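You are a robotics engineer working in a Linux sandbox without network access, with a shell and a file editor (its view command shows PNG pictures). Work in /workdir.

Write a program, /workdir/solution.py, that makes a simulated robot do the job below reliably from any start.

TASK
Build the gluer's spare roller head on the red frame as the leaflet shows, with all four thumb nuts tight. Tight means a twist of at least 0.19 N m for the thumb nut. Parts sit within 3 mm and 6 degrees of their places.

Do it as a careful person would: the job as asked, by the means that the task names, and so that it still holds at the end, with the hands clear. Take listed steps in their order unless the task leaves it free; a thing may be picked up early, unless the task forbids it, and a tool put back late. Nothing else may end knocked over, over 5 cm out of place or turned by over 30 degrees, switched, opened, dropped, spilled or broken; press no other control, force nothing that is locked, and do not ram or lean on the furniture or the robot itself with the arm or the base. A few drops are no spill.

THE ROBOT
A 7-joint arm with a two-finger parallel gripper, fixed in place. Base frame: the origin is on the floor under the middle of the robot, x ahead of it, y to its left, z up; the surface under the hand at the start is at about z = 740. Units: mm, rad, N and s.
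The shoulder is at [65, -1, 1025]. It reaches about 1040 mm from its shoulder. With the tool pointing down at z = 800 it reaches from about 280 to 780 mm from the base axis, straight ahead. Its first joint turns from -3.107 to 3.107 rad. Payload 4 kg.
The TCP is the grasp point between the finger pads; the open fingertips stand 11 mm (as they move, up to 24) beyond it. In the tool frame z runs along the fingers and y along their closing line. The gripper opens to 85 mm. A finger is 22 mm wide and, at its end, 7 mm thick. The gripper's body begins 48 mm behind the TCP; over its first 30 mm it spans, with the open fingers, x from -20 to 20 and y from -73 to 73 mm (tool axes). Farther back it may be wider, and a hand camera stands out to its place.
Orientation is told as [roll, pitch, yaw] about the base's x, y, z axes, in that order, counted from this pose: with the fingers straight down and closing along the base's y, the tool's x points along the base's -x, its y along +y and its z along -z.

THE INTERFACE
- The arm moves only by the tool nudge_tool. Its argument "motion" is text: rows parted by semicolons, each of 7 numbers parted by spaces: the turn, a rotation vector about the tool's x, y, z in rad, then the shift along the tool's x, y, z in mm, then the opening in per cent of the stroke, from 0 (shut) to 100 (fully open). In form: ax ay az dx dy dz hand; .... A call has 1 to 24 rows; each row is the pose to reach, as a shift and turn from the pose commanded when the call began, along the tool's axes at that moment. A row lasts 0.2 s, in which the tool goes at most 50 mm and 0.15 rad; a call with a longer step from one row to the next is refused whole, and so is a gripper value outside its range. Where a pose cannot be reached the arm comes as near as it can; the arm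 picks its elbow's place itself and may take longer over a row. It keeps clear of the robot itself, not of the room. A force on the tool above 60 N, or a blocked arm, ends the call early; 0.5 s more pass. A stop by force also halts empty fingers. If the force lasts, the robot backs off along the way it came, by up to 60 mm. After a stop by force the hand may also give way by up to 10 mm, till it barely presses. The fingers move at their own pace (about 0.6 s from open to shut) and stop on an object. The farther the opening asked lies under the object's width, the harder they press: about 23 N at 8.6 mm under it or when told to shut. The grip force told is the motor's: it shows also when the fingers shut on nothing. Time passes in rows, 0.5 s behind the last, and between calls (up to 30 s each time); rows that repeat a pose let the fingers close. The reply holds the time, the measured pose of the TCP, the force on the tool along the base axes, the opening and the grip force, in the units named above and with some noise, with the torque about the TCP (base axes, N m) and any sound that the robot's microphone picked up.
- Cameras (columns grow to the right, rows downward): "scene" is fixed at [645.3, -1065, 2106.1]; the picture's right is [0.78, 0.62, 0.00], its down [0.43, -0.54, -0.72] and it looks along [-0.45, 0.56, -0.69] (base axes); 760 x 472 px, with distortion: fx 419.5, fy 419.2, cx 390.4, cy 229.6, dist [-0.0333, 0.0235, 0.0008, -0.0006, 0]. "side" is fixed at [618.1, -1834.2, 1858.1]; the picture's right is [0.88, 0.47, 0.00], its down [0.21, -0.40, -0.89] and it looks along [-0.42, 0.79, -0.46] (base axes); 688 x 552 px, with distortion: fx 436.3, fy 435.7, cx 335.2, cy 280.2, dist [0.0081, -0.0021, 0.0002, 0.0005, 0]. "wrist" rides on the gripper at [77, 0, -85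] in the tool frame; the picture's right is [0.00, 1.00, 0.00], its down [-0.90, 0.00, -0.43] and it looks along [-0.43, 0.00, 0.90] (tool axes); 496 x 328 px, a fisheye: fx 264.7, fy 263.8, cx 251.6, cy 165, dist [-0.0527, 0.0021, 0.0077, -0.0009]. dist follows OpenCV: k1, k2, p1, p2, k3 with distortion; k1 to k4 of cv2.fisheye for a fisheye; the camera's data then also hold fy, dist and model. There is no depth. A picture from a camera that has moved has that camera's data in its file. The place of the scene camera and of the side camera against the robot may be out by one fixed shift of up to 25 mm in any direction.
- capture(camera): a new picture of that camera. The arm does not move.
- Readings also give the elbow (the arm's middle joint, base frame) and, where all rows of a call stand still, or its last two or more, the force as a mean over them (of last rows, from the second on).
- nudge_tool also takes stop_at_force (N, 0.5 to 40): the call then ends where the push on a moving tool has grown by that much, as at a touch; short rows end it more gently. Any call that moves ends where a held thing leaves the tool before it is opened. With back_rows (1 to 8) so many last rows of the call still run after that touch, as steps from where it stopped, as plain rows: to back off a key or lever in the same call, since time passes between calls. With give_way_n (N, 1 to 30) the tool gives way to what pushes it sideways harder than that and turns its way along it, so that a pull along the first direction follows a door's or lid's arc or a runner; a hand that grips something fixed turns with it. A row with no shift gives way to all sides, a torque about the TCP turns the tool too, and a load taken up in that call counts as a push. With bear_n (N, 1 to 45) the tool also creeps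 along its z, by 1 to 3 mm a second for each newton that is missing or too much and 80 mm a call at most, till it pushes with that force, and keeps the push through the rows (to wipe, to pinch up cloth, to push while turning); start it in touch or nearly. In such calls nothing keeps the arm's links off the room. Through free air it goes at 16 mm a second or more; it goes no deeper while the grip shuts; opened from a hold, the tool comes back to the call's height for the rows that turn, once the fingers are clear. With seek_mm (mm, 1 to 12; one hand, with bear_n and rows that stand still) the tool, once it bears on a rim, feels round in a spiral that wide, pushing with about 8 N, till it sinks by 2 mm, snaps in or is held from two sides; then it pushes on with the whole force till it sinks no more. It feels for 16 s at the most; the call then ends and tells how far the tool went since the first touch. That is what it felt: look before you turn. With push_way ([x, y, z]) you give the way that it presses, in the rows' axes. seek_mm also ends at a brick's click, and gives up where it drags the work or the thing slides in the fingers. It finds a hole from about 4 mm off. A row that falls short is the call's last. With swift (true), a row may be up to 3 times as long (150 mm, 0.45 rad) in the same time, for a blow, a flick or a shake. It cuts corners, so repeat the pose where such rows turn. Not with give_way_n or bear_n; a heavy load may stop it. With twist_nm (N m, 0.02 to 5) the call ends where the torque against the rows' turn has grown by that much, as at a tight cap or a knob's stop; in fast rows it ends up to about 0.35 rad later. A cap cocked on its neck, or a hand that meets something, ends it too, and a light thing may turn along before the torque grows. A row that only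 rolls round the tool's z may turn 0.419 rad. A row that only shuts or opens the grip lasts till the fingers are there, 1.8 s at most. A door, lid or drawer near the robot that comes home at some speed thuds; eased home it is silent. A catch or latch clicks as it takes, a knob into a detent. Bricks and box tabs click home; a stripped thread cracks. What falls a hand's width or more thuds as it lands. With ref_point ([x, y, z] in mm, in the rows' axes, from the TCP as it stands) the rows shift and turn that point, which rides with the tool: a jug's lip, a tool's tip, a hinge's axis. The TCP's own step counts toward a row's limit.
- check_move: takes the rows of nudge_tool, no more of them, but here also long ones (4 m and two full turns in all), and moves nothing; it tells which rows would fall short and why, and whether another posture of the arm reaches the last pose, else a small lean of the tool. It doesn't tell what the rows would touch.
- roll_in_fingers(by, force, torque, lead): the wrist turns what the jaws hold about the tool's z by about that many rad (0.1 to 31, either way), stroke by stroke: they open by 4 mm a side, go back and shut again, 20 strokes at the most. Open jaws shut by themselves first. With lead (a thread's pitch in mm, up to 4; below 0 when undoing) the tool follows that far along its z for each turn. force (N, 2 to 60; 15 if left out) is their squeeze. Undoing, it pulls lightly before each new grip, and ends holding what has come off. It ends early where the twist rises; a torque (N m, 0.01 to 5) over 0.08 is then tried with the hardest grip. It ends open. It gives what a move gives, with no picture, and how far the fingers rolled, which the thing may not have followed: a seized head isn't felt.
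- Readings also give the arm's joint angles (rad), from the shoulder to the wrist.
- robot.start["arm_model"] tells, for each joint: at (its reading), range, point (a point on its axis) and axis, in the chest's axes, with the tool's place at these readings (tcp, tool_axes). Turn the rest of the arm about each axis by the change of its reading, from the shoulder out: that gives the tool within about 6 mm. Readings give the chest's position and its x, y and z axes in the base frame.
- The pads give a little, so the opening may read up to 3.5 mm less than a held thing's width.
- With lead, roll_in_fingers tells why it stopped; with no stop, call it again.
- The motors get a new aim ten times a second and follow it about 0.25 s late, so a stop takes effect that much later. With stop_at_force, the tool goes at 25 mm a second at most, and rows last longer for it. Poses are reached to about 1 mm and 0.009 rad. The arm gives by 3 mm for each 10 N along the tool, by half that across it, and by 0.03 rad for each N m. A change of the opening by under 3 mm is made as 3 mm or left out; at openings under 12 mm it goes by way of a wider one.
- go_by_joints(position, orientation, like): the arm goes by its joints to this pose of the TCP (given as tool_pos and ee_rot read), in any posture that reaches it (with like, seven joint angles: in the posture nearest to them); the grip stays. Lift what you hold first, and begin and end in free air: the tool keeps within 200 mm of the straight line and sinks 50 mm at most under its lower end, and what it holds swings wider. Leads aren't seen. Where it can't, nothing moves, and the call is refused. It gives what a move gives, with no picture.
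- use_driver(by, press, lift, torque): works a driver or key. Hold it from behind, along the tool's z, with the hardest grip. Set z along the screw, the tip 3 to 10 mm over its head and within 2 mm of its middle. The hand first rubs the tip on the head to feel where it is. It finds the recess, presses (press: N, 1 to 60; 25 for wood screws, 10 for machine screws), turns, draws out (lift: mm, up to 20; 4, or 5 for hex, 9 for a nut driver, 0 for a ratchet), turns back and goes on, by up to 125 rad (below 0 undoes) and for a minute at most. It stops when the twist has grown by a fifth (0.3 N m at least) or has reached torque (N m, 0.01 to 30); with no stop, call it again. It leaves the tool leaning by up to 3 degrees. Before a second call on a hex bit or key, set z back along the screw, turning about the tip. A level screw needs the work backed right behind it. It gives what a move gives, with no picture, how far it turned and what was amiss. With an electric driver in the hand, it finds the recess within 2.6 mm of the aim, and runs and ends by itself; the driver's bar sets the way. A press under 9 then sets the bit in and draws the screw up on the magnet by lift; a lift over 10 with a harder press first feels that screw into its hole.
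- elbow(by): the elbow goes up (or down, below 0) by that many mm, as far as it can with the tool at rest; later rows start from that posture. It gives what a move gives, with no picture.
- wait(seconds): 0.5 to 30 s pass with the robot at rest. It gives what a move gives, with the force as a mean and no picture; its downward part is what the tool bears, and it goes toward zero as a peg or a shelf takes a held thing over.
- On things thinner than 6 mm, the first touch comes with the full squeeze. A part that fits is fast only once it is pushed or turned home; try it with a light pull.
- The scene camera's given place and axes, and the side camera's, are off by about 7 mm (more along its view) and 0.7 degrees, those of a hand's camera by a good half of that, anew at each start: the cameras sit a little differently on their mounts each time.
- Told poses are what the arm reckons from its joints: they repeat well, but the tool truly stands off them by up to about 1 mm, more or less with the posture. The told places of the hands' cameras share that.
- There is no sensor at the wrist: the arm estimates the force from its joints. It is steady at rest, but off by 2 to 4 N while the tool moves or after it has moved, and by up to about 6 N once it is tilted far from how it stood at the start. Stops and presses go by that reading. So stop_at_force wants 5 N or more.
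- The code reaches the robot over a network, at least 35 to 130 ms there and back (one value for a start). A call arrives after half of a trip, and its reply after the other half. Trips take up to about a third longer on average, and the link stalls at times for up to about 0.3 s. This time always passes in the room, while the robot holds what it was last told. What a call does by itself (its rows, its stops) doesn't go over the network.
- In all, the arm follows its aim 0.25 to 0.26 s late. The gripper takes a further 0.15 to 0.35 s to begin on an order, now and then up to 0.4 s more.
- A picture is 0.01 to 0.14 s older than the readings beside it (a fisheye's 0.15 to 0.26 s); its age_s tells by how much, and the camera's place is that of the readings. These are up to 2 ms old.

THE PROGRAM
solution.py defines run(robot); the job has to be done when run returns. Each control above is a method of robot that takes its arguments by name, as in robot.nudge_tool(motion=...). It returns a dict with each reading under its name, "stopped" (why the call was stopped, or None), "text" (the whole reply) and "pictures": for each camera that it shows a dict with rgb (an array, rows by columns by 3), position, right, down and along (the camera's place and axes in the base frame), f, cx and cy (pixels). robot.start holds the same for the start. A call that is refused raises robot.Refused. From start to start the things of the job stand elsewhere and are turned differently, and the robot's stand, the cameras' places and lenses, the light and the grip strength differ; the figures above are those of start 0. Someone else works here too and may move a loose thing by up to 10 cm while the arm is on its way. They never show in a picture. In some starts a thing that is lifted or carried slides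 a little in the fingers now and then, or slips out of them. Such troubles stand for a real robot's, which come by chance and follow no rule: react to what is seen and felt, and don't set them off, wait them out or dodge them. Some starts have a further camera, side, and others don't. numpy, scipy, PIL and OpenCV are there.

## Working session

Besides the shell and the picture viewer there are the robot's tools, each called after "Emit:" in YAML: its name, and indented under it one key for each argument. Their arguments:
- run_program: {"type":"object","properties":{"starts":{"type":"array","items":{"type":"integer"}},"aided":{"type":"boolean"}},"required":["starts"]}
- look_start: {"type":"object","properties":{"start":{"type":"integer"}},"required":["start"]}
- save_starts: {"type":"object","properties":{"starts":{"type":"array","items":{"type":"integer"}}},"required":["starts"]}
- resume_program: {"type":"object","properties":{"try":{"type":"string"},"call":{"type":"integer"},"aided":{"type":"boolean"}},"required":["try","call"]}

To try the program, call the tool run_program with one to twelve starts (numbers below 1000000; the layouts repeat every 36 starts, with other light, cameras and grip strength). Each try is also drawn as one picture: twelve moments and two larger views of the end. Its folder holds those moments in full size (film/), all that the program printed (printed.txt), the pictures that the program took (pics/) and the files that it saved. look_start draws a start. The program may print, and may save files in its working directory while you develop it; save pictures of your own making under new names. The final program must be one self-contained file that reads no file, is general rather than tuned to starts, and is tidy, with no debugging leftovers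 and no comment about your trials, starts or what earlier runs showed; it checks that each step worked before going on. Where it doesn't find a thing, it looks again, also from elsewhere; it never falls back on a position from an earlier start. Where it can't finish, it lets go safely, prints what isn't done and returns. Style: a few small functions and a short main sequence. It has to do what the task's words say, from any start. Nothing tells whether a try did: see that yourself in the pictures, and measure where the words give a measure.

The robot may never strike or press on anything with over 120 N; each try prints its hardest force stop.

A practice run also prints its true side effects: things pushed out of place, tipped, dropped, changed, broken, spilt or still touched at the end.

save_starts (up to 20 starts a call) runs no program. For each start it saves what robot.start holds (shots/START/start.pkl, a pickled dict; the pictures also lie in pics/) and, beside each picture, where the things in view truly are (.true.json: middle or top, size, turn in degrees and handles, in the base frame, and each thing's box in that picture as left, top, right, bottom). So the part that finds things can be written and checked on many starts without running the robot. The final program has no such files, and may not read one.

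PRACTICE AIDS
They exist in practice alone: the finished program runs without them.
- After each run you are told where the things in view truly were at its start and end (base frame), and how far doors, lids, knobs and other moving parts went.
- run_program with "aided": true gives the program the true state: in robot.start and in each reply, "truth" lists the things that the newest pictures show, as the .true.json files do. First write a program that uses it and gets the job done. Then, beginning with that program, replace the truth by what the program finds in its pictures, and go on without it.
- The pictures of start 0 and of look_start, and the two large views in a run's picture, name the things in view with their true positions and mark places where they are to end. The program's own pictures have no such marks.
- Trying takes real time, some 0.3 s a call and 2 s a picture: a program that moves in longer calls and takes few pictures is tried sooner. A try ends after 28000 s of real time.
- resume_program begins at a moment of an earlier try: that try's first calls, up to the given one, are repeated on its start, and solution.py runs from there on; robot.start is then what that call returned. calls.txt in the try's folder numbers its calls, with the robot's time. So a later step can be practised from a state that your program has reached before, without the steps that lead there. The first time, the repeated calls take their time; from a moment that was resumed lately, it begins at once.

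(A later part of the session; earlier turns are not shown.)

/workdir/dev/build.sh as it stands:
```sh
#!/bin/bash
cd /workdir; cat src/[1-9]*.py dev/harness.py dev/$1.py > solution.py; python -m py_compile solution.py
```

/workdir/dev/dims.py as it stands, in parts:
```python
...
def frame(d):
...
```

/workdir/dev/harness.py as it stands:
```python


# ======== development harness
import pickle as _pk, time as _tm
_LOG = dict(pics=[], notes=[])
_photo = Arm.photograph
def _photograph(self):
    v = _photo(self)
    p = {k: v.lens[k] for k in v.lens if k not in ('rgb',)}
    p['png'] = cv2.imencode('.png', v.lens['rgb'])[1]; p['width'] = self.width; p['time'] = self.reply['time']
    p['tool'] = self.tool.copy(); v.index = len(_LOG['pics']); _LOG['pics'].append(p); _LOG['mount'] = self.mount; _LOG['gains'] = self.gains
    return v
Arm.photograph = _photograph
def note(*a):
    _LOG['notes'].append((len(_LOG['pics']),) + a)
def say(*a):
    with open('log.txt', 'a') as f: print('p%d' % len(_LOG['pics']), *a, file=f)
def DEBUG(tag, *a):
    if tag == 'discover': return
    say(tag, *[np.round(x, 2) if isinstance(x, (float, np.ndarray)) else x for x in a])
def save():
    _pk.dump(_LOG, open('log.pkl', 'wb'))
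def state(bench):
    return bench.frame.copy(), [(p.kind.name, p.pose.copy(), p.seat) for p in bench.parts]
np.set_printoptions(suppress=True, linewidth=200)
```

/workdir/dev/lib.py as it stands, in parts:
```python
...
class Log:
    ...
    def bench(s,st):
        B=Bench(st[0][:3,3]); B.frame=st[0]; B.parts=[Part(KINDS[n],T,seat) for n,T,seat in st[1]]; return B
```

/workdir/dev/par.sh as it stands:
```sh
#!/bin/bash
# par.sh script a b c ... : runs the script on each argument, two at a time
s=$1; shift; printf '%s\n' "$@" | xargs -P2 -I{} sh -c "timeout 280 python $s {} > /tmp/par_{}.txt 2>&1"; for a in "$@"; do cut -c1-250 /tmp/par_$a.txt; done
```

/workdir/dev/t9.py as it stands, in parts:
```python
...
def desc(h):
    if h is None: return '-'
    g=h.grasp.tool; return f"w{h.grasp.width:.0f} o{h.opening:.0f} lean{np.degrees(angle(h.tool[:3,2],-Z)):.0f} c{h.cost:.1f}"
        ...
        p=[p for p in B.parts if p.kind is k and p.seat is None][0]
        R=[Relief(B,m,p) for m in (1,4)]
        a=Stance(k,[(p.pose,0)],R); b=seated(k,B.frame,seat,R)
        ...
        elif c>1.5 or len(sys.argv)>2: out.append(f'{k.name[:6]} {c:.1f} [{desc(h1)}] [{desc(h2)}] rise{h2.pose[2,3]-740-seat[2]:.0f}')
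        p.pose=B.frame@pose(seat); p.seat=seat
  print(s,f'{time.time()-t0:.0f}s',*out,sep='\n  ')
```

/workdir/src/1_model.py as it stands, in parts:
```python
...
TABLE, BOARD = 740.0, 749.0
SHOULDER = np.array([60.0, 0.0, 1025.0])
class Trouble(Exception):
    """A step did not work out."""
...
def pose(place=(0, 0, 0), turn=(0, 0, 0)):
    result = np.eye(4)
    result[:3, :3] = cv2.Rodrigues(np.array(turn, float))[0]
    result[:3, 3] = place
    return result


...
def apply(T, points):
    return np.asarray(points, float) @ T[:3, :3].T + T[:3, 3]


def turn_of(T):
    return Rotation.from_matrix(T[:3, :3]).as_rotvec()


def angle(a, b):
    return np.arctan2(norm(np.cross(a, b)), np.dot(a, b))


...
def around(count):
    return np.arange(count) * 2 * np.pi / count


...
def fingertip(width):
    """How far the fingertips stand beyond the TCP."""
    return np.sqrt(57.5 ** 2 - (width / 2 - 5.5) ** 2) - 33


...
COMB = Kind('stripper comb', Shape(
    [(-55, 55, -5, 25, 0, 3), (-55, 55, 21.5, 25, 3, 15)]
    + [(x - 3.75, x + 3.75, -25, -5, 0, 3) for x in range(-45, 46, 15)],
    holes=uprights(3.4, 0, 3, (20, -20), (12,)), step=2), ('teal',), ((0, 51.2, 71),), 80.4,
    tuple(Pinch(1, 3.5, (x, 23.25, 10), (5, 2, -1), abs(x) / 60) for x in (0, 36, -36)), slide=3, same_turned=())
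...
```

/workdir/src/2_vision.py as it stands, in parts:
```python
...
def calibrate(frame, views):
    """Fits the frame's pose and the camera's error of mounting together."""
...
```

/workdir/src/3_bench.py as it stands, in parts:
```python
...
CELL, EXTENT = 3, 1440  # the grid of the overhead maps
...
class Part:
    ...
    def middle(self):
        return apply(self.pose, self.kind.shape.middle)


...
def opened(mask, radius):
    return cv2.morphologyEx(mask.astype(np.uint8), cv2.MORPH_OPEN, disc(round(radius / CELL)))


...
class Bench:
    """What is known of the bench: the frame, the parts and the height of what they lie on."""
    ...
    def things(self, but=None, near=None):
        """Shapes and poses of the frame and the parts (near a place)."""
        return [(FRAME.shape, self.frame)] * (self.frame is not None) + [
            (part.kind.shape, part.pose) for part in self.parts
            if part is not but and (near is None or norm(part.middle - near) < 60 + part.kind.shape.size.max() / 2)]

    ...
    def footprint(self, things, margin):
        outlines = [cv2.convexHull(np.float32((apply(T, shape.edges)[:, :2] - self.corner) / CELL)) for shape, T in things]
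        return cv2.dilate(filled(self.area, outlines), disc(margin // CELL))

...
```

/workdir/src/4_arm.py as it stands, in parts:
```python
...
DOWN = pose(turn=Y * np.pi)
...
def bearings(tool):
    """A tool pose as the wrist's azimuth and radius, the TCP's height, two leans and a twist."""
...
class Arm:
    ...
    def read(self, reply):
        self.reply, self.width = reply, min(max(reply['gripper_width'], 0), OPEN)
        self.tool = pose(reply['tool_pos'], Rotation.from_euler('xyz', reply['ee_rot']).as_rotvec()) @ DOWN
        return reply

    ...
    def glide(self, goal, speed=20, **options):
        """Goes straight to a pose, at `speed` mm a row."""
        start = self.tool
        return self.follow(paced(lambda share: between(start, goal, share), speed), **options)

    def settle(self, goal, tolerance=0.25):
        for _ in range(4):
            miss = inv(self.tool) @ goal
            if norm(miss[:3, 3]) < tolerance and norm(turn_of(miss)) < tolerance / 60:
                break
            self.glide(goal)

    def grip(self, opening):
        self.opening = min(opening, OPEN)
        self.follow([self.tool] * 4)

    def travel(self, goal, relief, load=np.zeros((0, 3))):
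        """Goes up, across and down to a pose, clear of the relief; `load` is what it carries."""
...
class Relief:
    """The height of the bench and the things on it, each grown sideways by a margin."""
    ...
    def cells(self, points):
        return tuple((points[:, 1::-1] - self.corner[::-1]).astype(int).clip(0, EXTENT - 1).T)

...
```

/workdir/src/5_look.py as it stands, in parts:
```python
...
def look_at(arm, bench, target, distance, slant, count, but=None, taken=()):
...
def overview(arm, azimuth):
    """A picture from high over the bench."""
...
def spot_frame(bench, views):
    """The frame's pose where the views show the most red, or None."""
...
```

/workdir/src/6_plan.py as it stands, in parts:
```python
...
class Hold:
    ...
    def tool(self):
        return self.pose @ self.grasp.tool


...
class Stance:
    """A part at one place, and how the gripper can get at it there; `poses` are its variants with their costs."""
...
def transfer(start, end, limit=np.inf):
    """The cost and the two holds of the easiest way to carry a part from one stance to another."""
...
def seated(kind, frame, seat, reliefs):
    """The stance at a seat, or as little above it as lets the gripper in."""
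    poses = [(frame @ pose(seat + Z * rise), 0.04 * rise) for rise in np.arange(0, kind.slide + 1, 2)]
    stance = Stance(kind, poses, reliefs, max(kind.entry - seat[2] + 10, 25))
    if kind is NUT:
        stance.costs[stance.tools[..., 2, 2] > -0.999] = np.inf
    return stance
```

```bash
cd /workdir && cat >> src/6_plan.py <<'E'


def lying(part, reliefs):
    """The stance where a part lies; the light comb may be pinched askew, and then swings true."""
    flange = pose(part.kind.pinches[0].middle)
    cants = np.radians(np.arange(-40, 41, 8)) if part.kind is COMB else [0]
    return Stance(part.kind, [(part.pose @ flange @ pose(turn=X * cant) @ inv(flange), 5 * abs(cant)) for cant in cants], reliefs)


def free_spots(bench, part, count=3):
    """Level, bare places with room for a part, within easy reach."""
    room = 0
    for level in (TABLE, BOARD):
        free = bench.bare * (bench.ground == level) * (1 - bench.footprint(bench.things(part), 6))
        room += CELL * cv2.distanceTransform(opened(cv2.medianBlur(np.uint8(free), 5), 6), cv2.DIST_L2, 5)
    room -= norm(part.kind.shape.size[:2]) / 2
    reach = norm(bench.cells[..., :2] - SHOULDER[:2], axis=2)
    score = np.where(room > 4, room.clip(0, 45) - abs(reach - 540) / 8 - norm(bench.cells - part.middle * (1, 1, 0), axis=2) / 40, -np.inf)
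    while count and score.max() > -np.inf:
        cell = np.unravel_index(score.argmax(), score.shape)
        yield bench.cells[cell] + Z * bench.ground[cell]
        score[norm(bench.cells - bench.cells[cell], axis=2) < 80] = -np.inf
        count -= 1


def plan(bench, part, seat):
    """Two holds for carrying a part, and whether that takes it to its seat or only to a handier pose."""
    kind, reliefs = part.kind, [Relief(bench, margin, part) for margin in (1, 4)]
    start, end = lying(part, reliefs), seated(kind, bench.frame, seat, reliefs)
    cost, *holds = transfer(start, end)
    best = (cost - 1.5, *holds, True)
    for spot, tilt, yaw in product(free_spots(bench, part), (0,) if kind.large else (0, np.pi / 2), around(12)):
        T = pose(turn=Z * yaw) @ pose(turn=Y * tilt) @ pose(-kind.shape.middle)
        if best[0] > tilt * 5:
            stop = Stance(kind, [(pose(spot - Z * apply(T, kind.shape.edges)[:, 2].min()) @ T, 0)], reliefs)
            onward = transfer(stop, end, 10 + tilt)[0]
            cost, *holds = transfer(start, stop, best[0] - onward)
            if holds[0] is not None:
                best = (cost + onward, *holds, False)
    if best[1] is None:
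        raise Trouble(f'there is no way to take hold of the {kind.name}')
    return best[1:]
E
python - <<'E'
s=open('/workdir/dev/t9.py').read()
a=s.index("        R=[Relief"); b=s.index("        p.pose=B.frame@pose(seat)")
s=s[:a]+"""        msg=''; n=0; r=norm(p.middle[:2]-SHOULDER[:2]); t=np.degrees(angle(p.pose[:3,2],Z))
        for n in range(4):
            try: h1,h2,done=plan(B,p,seat)
            except Trouble: msg+=' NONE'; n=9; break
            msg+=f' [{desc(h1)} cant{np.degrees(norm(turn_of(inv(h1.pose)@p.pose))) if k is COMB else 0:.0f} > {desc(h2)}]'; p.pose=h2.pose
            if done: msg+=f' rise{h2.pose[2,3]-740-seat[2]:.0f}'; break
        if n or h1.cost>.8 or h2.cost>1.7: out.append(f'{k.name[:6]} r{r:.0f} t{t:.0f}'+msg)
"""+s[b:]
open('/workdir/dev/t9.py','w').write(s)
E
time dev/par.sh dev/t9.py 0 3 11 14 16 17 19 12
```

```text
0
  60s
  glue t r754 t8 [w58 o72 lean15 c0.1 cant0 > w58 o72 lean20 c2.3] rise40
  short  r386 t90 [w41 o55 lean30 c0.5 cant0 > w41 o55 lean60 c1.2] [w21 o35 lean0 c0.0 cant0 > w21 o35 lean0 c1.4] rise22
  keeper r609 t0 [w41 o55 lean0 c0.0 cant0 > w41 o55 lean0 c0.0] [w21 o35 lean0 c0.0 cant0 > w21 o35 lean0 c0.0] rise0
  green  r335 t90 [w20 o34 lean1 c0.1 cant0 > w20 o34 lean0 c0.0] [w20 o34 lean60 c1.3 cant0 > w20 o34 lean30 c0.8] rise18
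3
  20s
  glue t r811 t6 [w2 o16 lean24 c0.2 cant0 > w2 o16 lean30 c0.3] [w58 o72 lean20 c0.1 cant0 > w58 o72 lean20 c2.2] rise40
  stripp r735 t1 [w4 o18 lean7 c0.9 cant8 > w4 o18 lean0 c0.1] rise2
  feed p r875 t7 [w3 o17 lean36 c0.4 cant0 > w3 o17 lean40 c0.7] [w3 o17 lean0 c0.2 cant0 > w3 o17 lean0 c0.5] rise0
11
  15s
  glue t r762 t0 [w58 o72 lean20 c0.2 cant0 > w58 o72 lean20 c1.9] rise40
  short  r559 t1 [w41 o55 lean1 c0.0 cant0 > w41 o55 lean0 c0.0] [w21 o35 lean0 c0.0 cant0 > w21 o35 lean0 c1.4] rise22
  thumb  r588 t49 [w24 o38 lean49 c1.0 cant0 > w24 o38 lean0 c0.0] rise-0
14
  20s
  glue t r758 t10 [w2 o16 lean10 c0.0 cant0 > w2 o16 lean20 c0.3] [w58 o72 lean20 c0.2 cant0 > w58 o72 lean20 c2.0] rise40
  short  r519 t131 NONE
  short  r463 t0 [w41 o55 lean0 c0.0 cant0 > w41 o55 lean0 c0.0] [w21 o35 lean0 c0.0 cant0 > w21 o35 lean0 c1.4] rise22
16
  47s
  glue t r786 t0 [w2 o16 lean10 c0.1 cant0 > w2 o16 lean10 c0.1] [w58 o72 lean10 c0.0 cant0 > w58 o72 lean10 c1.8] rise40
  short  r557 t1 [w41 o55 lean1 c0.0 cant0 > w41 o55 lean0 c0.0] [w21 o35 lean0 c0.0 cant0 > w21 o35 lean0 c1.4] rise22
  keeper r490 t152 [w41 o55 lean2 c0.5 cant0 > w41 o55 lean60 c1.3] [w41 o55 lean0 c0.1 cant0 > w41 o55 lean0 c0.0] [w41 o55 lean0 c0.0 cant0 > w41 o55 lean0 c0.0] [w41 o55 lean0 c0.0 cant0 > w41 o55 lean0 c0.0]
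  thumb  r659 t179 [w24 o38 lean44 c0.8 cant0 > w24 o38 lean45 c0.8] [w24 o38 lean0 c0.0 cant0 > w24 o38 lean0 c0.0] [w24 o38 lean0 c0.0 cant0 > w24 o38 lean0 c0.0] [w24 o38 lean0 c0.0 cant0 > w24 o38 lean0 c0.0]
17
  17s
  glue t r823 t5 NONE
  feed p r808 t13 [w50 o64 lean8 c0.2 cant0 > w50 o64 lean20 c0.1] [w3 o17 lean0 c0.0 cant0 > w3 o17 lean0 c0.5] rise0
19
  50s
  glue t r828 t1 [w2 o16 lean20 c0.1 cant0 > w2 o16 lean20 c0.2] [w58 o72 lean10 c0.2 cant0 > w58 o72 lean10 c1.8] rise40
  short  r531 t90 [w41 o55 lean15 c0.3 cant0 > w41 o55 lean15 c0.1] [w41 o55 lean0 c0.0 cant0 > w41 o55 lean0 c0.0] [w41 o55 lean0 c0.0 cant0 > w41 o55 lean0 c0.0] [w41 o55 lean0 c0.0 cant0 > w41 o55 lean0 c0.0]
  thumb  r502 t90 [w24 o38 lean8 c0.1 cant0 > w24 o38 lean0 c0.0] [w24 o38 lean0 c0.0 cant0 > w24 o38 lean0 c0.0] [w24 o38 lean0 c0.0 cant0 > w24 o38 lean0 c0.0] [w24 o38 lean0 c0.0 cant0 > w24 o38 lean0 c0.0]
12
  59s
  glue t r845 t1 [w2 o16 lean19 c0.3 cant0 > w2 o16 lean20 c0.2] [w58 o72 lean10 c0.3 cant0 > w58 o72 lean10 c1.9] rise40
  short  r616 t0 [w21 o35 lean30 c0.3 cant0 > w21 o28 lean30 c2.2] rise26
  stripp r850 t15 [w4 o18 lean27 c4.0 cant40 > w4 o18 lean10 c0.0] rise0
  feed p r791 t16 [w50 o64 lean14 c0.1 cant0 > w50 o64 lean30 c0.4] [w3 o17 lean0 c0.0 cant0 > w3 o17 lean0 c0.5] rise0
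  keeper r715 t0 [w41 o55 lean0 c0.2 cant0 > w41 o55 lean0 c0.0] [w21 o35 lean30 c0.3 cant0 > w21 o35 lean30 c0.9] rise0
  keeper r609 t0 [w41 o55 lean0 c0.0 cant0 > w41 o55 lean0 c0.0] [w21 o35 lean0 c0.0 cant0 > w21 o35 lean0 c0.2] rise-0
  thumb  r742 t2 [w24 o38 lean17 c0.1 cant0 > w24 o38 lean15 c0.1] [w24 o38 lean15 c0.1 cant0 > w24 o38 lean15 c0.1] [w24 o38 lean15 c0.1 cant0 > w24 o38 lean15 c0.1] [w24 o38 lean15 c0.1 cant0 > w24 o38 lean15 c0.1]
  thumb  r677 t1 [w24 o38 lean1 c0.0 cant0 > w24 o38 lean0 c0.0] [w24 o38 lean0 c0.0 cant0 > w24 o38 lean0 c0.0] [w24 o38 lean0 c0.0 cant0 > w24 o38 lean0 c0.0] [w24 o38 lean0 c0.0 cant0 > w24 o38 lean0 c0.0]
real	2m44.704s
user	4m50.050s
sys	0m1.424s
```

```bash
cd /workdir && cat > dev/x2.py <<'E'
def quick_frame(arm):
    start = bearings(arm.tool)[0]
    views = [overview(arm, 0.5)]
    frame = spot_frame(Bench(views[0].eye), views)
    bench = Bench(frame[:3, 3]); bench.frame = frame
    close = look_at(arm, bench, frame[:3, 3] + Z * 60, 260, 0.3, 4)
    bench.frame, arm.mount = calibrate(frame, views + close)
    return bench
def run(robot):
    try:
        arm=Arm(robot); bench=quick_frame(arm); F=bench.frame
        def tool_in_frame(place,yaw):
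            c=[F@pose(place,Z*(yaw+h))@DOWN for h in (0,np.pi)]
            return min(c,key=strain)
        R=Relief(bench,25)
        def probe(place,yaw,w,z0,z1):
            arm.opening=w; T=tool_in_frame((*place,z0-(-fingertip(w))),yaw); arm.travel(T,R); arm.settle(T)
            ok=arm.glide(pose(-Z*(z0-z1))@T,1.5,stop_at_force=6)
            f=arm.reply['wrist_force']; z=arm.tool[2,3]
            print(place,yaw,w,'w',arm.width,'ok',ok,'tcp z %.1f tip %.1f'%(z-740,z-740-fingertip(w)),f, (arm.reply['stopped'] or '')[:60])
            arm.glide(T,10)
        for w in (44,50,56,60,66,72,80): probe((0,0),0,w,80,25)
        probe((0,0),0,0.1,30,5)
        probe((85.2,0),np.pi/2,20,100,45)
        probe((85.2,0),np.pi/2,28,100,45)
        # is the frame movable? pinch one tower post pair and pull
        T=tool_in_frame((85.2,25,130+fingertip(12)),np.pi/2); arm.opening=30; arm.travel(T,R); arm.settle(T); arm.grip(0)
        print('grip',arm.width,arm.reply['gripper_force'])
        d=-(T[:3,3]-SHOULDER)*(1,1,0); d/=norm(d)
        for k in (4,8,12,20):
            arm.glide(pose(d*k)@T,1.5,stop_at_force=25); print(k,np.round((arm.tool-T)[:3,3]@d,1),arm.reply['wrist_force'],arm.reply['stopped'])
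        print(arm.reply['text'])
        arm.grip(40); arm.glide(pose(Z*60)@arm.tool)
    finally: save()
E
dev/build.sh x2
```

```text
(no output)
```

Emit:
run_program:
  starts: [1]

```text
start 1: the program ran to its end; ended at 173 s after 95 calls; force stops 0; side effects: none; picture: runs/010_start1/film.png
truly, at the start (base frame, mm): roller frame middle [501.0, 316.0, 823.0], turned -131.0 degrees; glue trough middle [883.0, 195.0, 761.0], turned -89.0 degrees; short bearing block middle [359.0, 407.0, 760.0], turned 127.0 degrees; tall bearing block middle [212.0, 578.0, 773.0], turned -29.0 degrees; keeper block middle [269.0, 496.0, 759.0], turned -9.0 degrees; green buffer middle [223.0, 440.0, 758.0], turned -7.0 degrees; bridge bar middle [145.0, 520.0, 763.0], turned 45.0 degrees; short bearing block middle [610.0, 151.0, 760.0], turned -45.0 degrees; tall bearing block middle [666.0, 106.0, 773.0], turned -144.0 degrees; keeper block middle [706.0, -18.0, 759.0], turned 143.0 degrees; green buffer middle [740.0, 13.0, 758.0], turned -59.0 degrees; bridge bar middle [562.0, 103.0, 763.0], turned 45.0 degrees; ribbed glue roller middle [316.0, 564.0, 775.0], turned -45.0 degrees; chrome roller middle [733.0, 146.0, 775.0], turned -45.0 degrees; brass feed plate middle [392.0, 713.0, 753.0], turned -59.0 degrees; stripper comb middle [777.0, 299.0, 755.0], turned -50.0 degrees
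truly, at the end (base frame, mm): roller frame middle [487.0, 305.0, 823.0], turned -133.0 degrees; glue trough middle [883.0, 195.0, 761.0], turned -89.0 degrees; short bearing block middle [359.0, 407.0, 760.0], turned 127.0 degrees; tall bearing block middle [212.0, 578.0, 773.0], turned -29.0 degrees; keeper block middle [269.0, 496.0, 759.0], turned -9.0 degrees; green buffer middle [223.0, 440.0, 758.0], turned -7.0 degrees; bridge bar middle [145.0, 520.0, 763.0], turned 45.0 degrees; short bearing block middle [610.0, 151.0, 760.0], turned -45.0 degrees; tall bearing block middle [666.0, 106.0, 773.0], turned -144.0 degrees; keeper block middle [706.0, -18.0, 759.0], turned 143.0 degrees; green buffer middle [740.0, 13.0, 758.0], turned -59.0 degrees; bridge bar middle [562.0, 103.0, 763.0], turned 45.0 degrees; ribbed glue roller middle [316.0, 564.0, 775.0], turned -45.0 degrees; chrome roller middle [733.0, 146.0, 775.0], turned -45.0 degrees; brass feed plate middle [392.0, 713.0, 753.0], turned -59.0 degrees; stripper comb middle [777.0, 299.0, 755.0], turned -50.0 degrees
(0, 0) 0 44 w 44.1 ok False tcp z 52.1 tip 30.0 [-1.1, 0.5, 1.0] stopped in row 15: the force on the tool changed by as much 
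(0, 0) 0 50 w 50.1 ok False tcp z 52.9 tip 31.8 [1.0, 0.3, 0.3] stopped in row 15: the force on the tool changed by as much 
(0, 0) 0 56 w 56.1 ok False tcp z 80.9 tip 61.0 [0.1, 0.1, 1.3] stopped in row 17: the force on the tool changed by as much 
(0, 0) 0 60 w 60.3 ok False tcp z 83.8 tip 64.8 [1.0, 0.0, 1.5] stopped in row 15: the force on the tool changed by as much 
(0, 0) 0 66 w 66.3 ok False tcp z 82.5 tip 65.0 [-0.3, 1.1, 1.4] stopped in row 15: the force on the tool changed by as much 
(0, 0) 0 72 w 72.0 ok False tcp z 86.1 tip 70.4 [-0.6, -1.6, 2.5] stopped in row 11: the force on the tool changed by as much 
(0, 0) 0 80 w 80.4 ok False tcp z 83.5 tip 70.5 [0.6, -1.5, 2.7] stopped in row 11: the force on the tool changed by as much 
(0, 0) 0 0.1 w 0.0 ok False tcp z 37.4 tip 13.2 [0.0, -0.2, 1.8] stopped in row 16: the force on the tool changed by as much 
(85.2, 0) 1.5707963267948966 20 w 20.1 ok True tcp z 69.2 tip 44.9 [0.2, 0.1, 0.6] 
(85.2, 0) 1.5707963267948966 28 w 27.9 ok True tcp z 68.8 tip 44.9 [-1.0, -1.2, -0.7] 
grip 12.0 31.7
4 0.6 [4.7, 3.7, 1.9] None
8 4.8 [11.0, 4.3, 1.0] None
12 10.8 [10.9, 6.1, -0.2] None
20 18.7 [12.3, 4.8, -0.7] None
time: 169.2
tool_pos: [447.2, 226.8, 895.1]
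ee_rot: [-0.002, -0.002, 2.423]
wrist_force: [12.3, 4.8, -0.7]
ft_torque: [0.29, -0.22, -0.77]
gripper_width: 12.3
gripper_force: 31.9
joint angles: [0.974, 0.55, 0.667, 1.751, -0.403, 0.981, -0.869]
elbow: [191.1, 180.9, 1382.1]
joints allow a turn about the tool's z of: [2.793, -5.236]
chest position: [0.2, 0.2, 1024.7]
chest axes: [[1.0, 0.0, -0.0003], [0.0, 1.0, -0.0001], [0.0003, 0.0001, 1.0]]
```

```bash
cd /workdir && python - <<'E'
s=open('dev/x2.py').read()
a=s.index("def run(robot)")
open('dev/quick.py','w').write(s[:a])
open('dev/x2.py','w').write(s[:a]+'''def run(robot):
    try:
        arm=Arm(robot); bench=quick_frame(arm); F=bench.frame
        if norm(apply(F,(85,0,0))[:2])>norm(apply(F,(-85,0,0))[:2]): F=F@pose(turn=Z*np.pi)
        R=Relief(bench,25)
        def probe(tag,place,yaw,w,z0,z1,top,halves=(0,)):
            arm.opening=w; T=min([F@pose((*place,z0),Z*(yaw+h))@DOWN for h in halves],key=strain); arm.travel(T,R); arm.settle(T)
            ok=arm.glide(pose(-Z*(z0-z1))@T,2,stop_at_force=6); z=arm.tool[2,3]-740
            print(tag,'w',w,'free' if ok else 'hit','behind tcp %.1f up %.1f'%(top-z,top-z+fingertip(w)),end=' | ')
            arm.glide(T,15)
        for w in (52,54): probe('ledge',(0,0),0,w,95,45,71,(0,np.pi))
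        for y in (16,20,24,26): probe('ledge lat%.1f'%(41.6-y),(0,y),0,0.1,100,45,71,(0,np.pi))
        print()
        for y in (0,2,-2,5,-5,12,26): probe('palm dx%d'%y,(85.2,y),np.pi/2,28,112,45,142.5)
        probe('palm dx0',(85.2,0),np.pi/2,36,112,45,142.5)
        print()
        for d,dy in ((26,0),(34,0),(45,0),(60,0),(77,0),(90,0),(100,0),(77,12),(77,18),(77,26),(45,18)): probe('cam %d %d'%(d,dy),(85.2+d,26+dy),0,0.1,110,42,166)
    finally: save()
''')
E
dev/build.sh x2
```

```text
(no output)
```

Emit:
run_program:
  starts: [1]

```text
start 1: the program ran to its end; ended at 362 s after 213 calls; force stops 2, the hardest at 66 N; side effects: none; picture: runs/011_start1/film.png
truly, at the start (base frame, mm): roller frame middle [501.0, 316.0, 823.0], turned -131.0 degrees; glue trough middle [883.0, 195.0, 761.0], turned -89.0 degrees; short bearing block middle [359.0, 407.0, 760.0], turned 127.0 degrees; tall bearing block middle [212.0, 578.0, 773.0], turned -29.0 degrees; keeper block middle [269.0, 496.0, 759.0], turned -9.0 degrees; green buffer middle [223.0, 440.0, 758.0], turned -7.0 degrees; bridge bar middle [145.0, 520.0, 763.0], turned 45.0 degrees; short bearing block middle [610.0, 151.0, 760.0], turned -45.0 degrees; tall bearing block middle [666.0, 106.0, 773.0], turned -144.0 degrees; keeper block middle [706.0, -18.0, 759.0], turned 143.0 degrees; green buffer middle [740.0, 13.0, 758.0], turned -59.0 degrees; bridge bar middle [562.0, 103.0, 763.0], turned 45.0 degrees; ribbed glue roller middle [316.0, 564.0, 775.0], turned -45.0 degrees; chrome roller middle [733.0, 146.0, 775.0], turned -45.0 degrees; brass feed plate middle [392.0, 713.0, 753.0], turned -59.0 degrees; stripper comb middle [777.0, 299.0, 755.0],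 turned -50.0 degrees
truly, at the end (base frame, mm): roller frame middle [501.0, 316.0, 823.0], turned -131.0 degrees; glue trough middle [883.0, 195.0, 761.0], turned -89.0 degrees; short bearing block middle [359.0, 407.0, 760.0], turned 127.0 degrees; tall bearing block middle [212.0, 578.0, 773.0], turned -29.0 degrees; keeper block middle [269.0, 496.0, 759.0], turned -9.0 degrees; green buffer middle [223.0, 440.0, 758.0], turned -7.0 degrees; bridge bar middle [145.0, 520.0, 763.0], turned 45.0 degrees; short bearing block middle [610.0, 151.0, 760.0], turned -45.0 degrees; tall bearing block middle [666.0, 106.0, 773.0], turned -144.0 degrees; keeper block middle [706.0, -18.0, 759.0], turned 143.0 degrees; green buffer middle [740.0, 13.0, 758.0], turned -59.0 degrees; bridge bar middle [562.0, 103.0, 763.0], turned 45.0 degrees; ribbed glue roller middle [316.0, 564.0, 775.0], turned -45.0 degrees; chrome roller middle [733.0, 146.0, 775.0], turned -45.0 degrees; brass feed plate middle [392.0, 713.0, 753.0], turned -59.0 degrees; stripper comb middle [777.0, 299.0, 755.0], turned -50.0 degrees
ledge w 52 hit behind tcp 18.2 up 38.9 | ledge w 54 hit behind tcp -8.2 up 12.1 | ledge lat25.6 w 0.1 hit behind tcp -10.2 up 14.0 | ledge lat21.6 w 0.1 hit behind tcp -11.1 up 13.1 | ledge lat17.6 w 0.1 hit behind tcp -9.9 up 14.3 | ledge lat15.6 w 0.1 hit behind tcp -10.0 up 14.2 | 
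palm dx0 w 28 hit behind tcp 77.0 up 100.9 | palm dx2 w 28 hit behind tcp 77.0 up 100.9 | palm dx-2 w 28 hit behind tcp 76.0 up 99.9 | palm dx5 w 28 hit behind tcp 50.0 up 73.9 | palm dx-5 w 28 hit behind tcp 50.7 up 74.6 | palm dx12 w 28 hit behind tcp 27.4 up 51.3 | palm dx26 w 28 hit behind tcp 24.9 up 48.8 | palm dx0 w 36 hit behind tcp 76.6 up 99.7 | 
cam 26 0 w 0.1 hit behind tcp 100.1 up 124.3 | cam 34 0 w 0.1 hit behind tcp 102.4 up 126.6 | cam 45 0 w 0.1 hit behind tcp 112.5 up 136.7 | cam 60 0 w 0.1 hit behind tcp 105.7 up 129.9 | cam 77 0 w 0.1 hit behind tcp 87.5 up 111.7 | cam 90 0 w 0.1 hit behind tcp 85.3 up 109.5 | cam 100 0 w 0.1 free behind tcp 124.1 up 148.3 | cam 77 12 w 0.1 hit behind tcp 88.0 up 112.2 | cam 77 18 w 0.1 hit behind tcp 109.5 up 133.7 | cam 77 26 w 0.1 free behind tcp 124.1 up 148.3 | cam 45 18 w 0.1 free behind tcp 123.9 up 148.1 |
```

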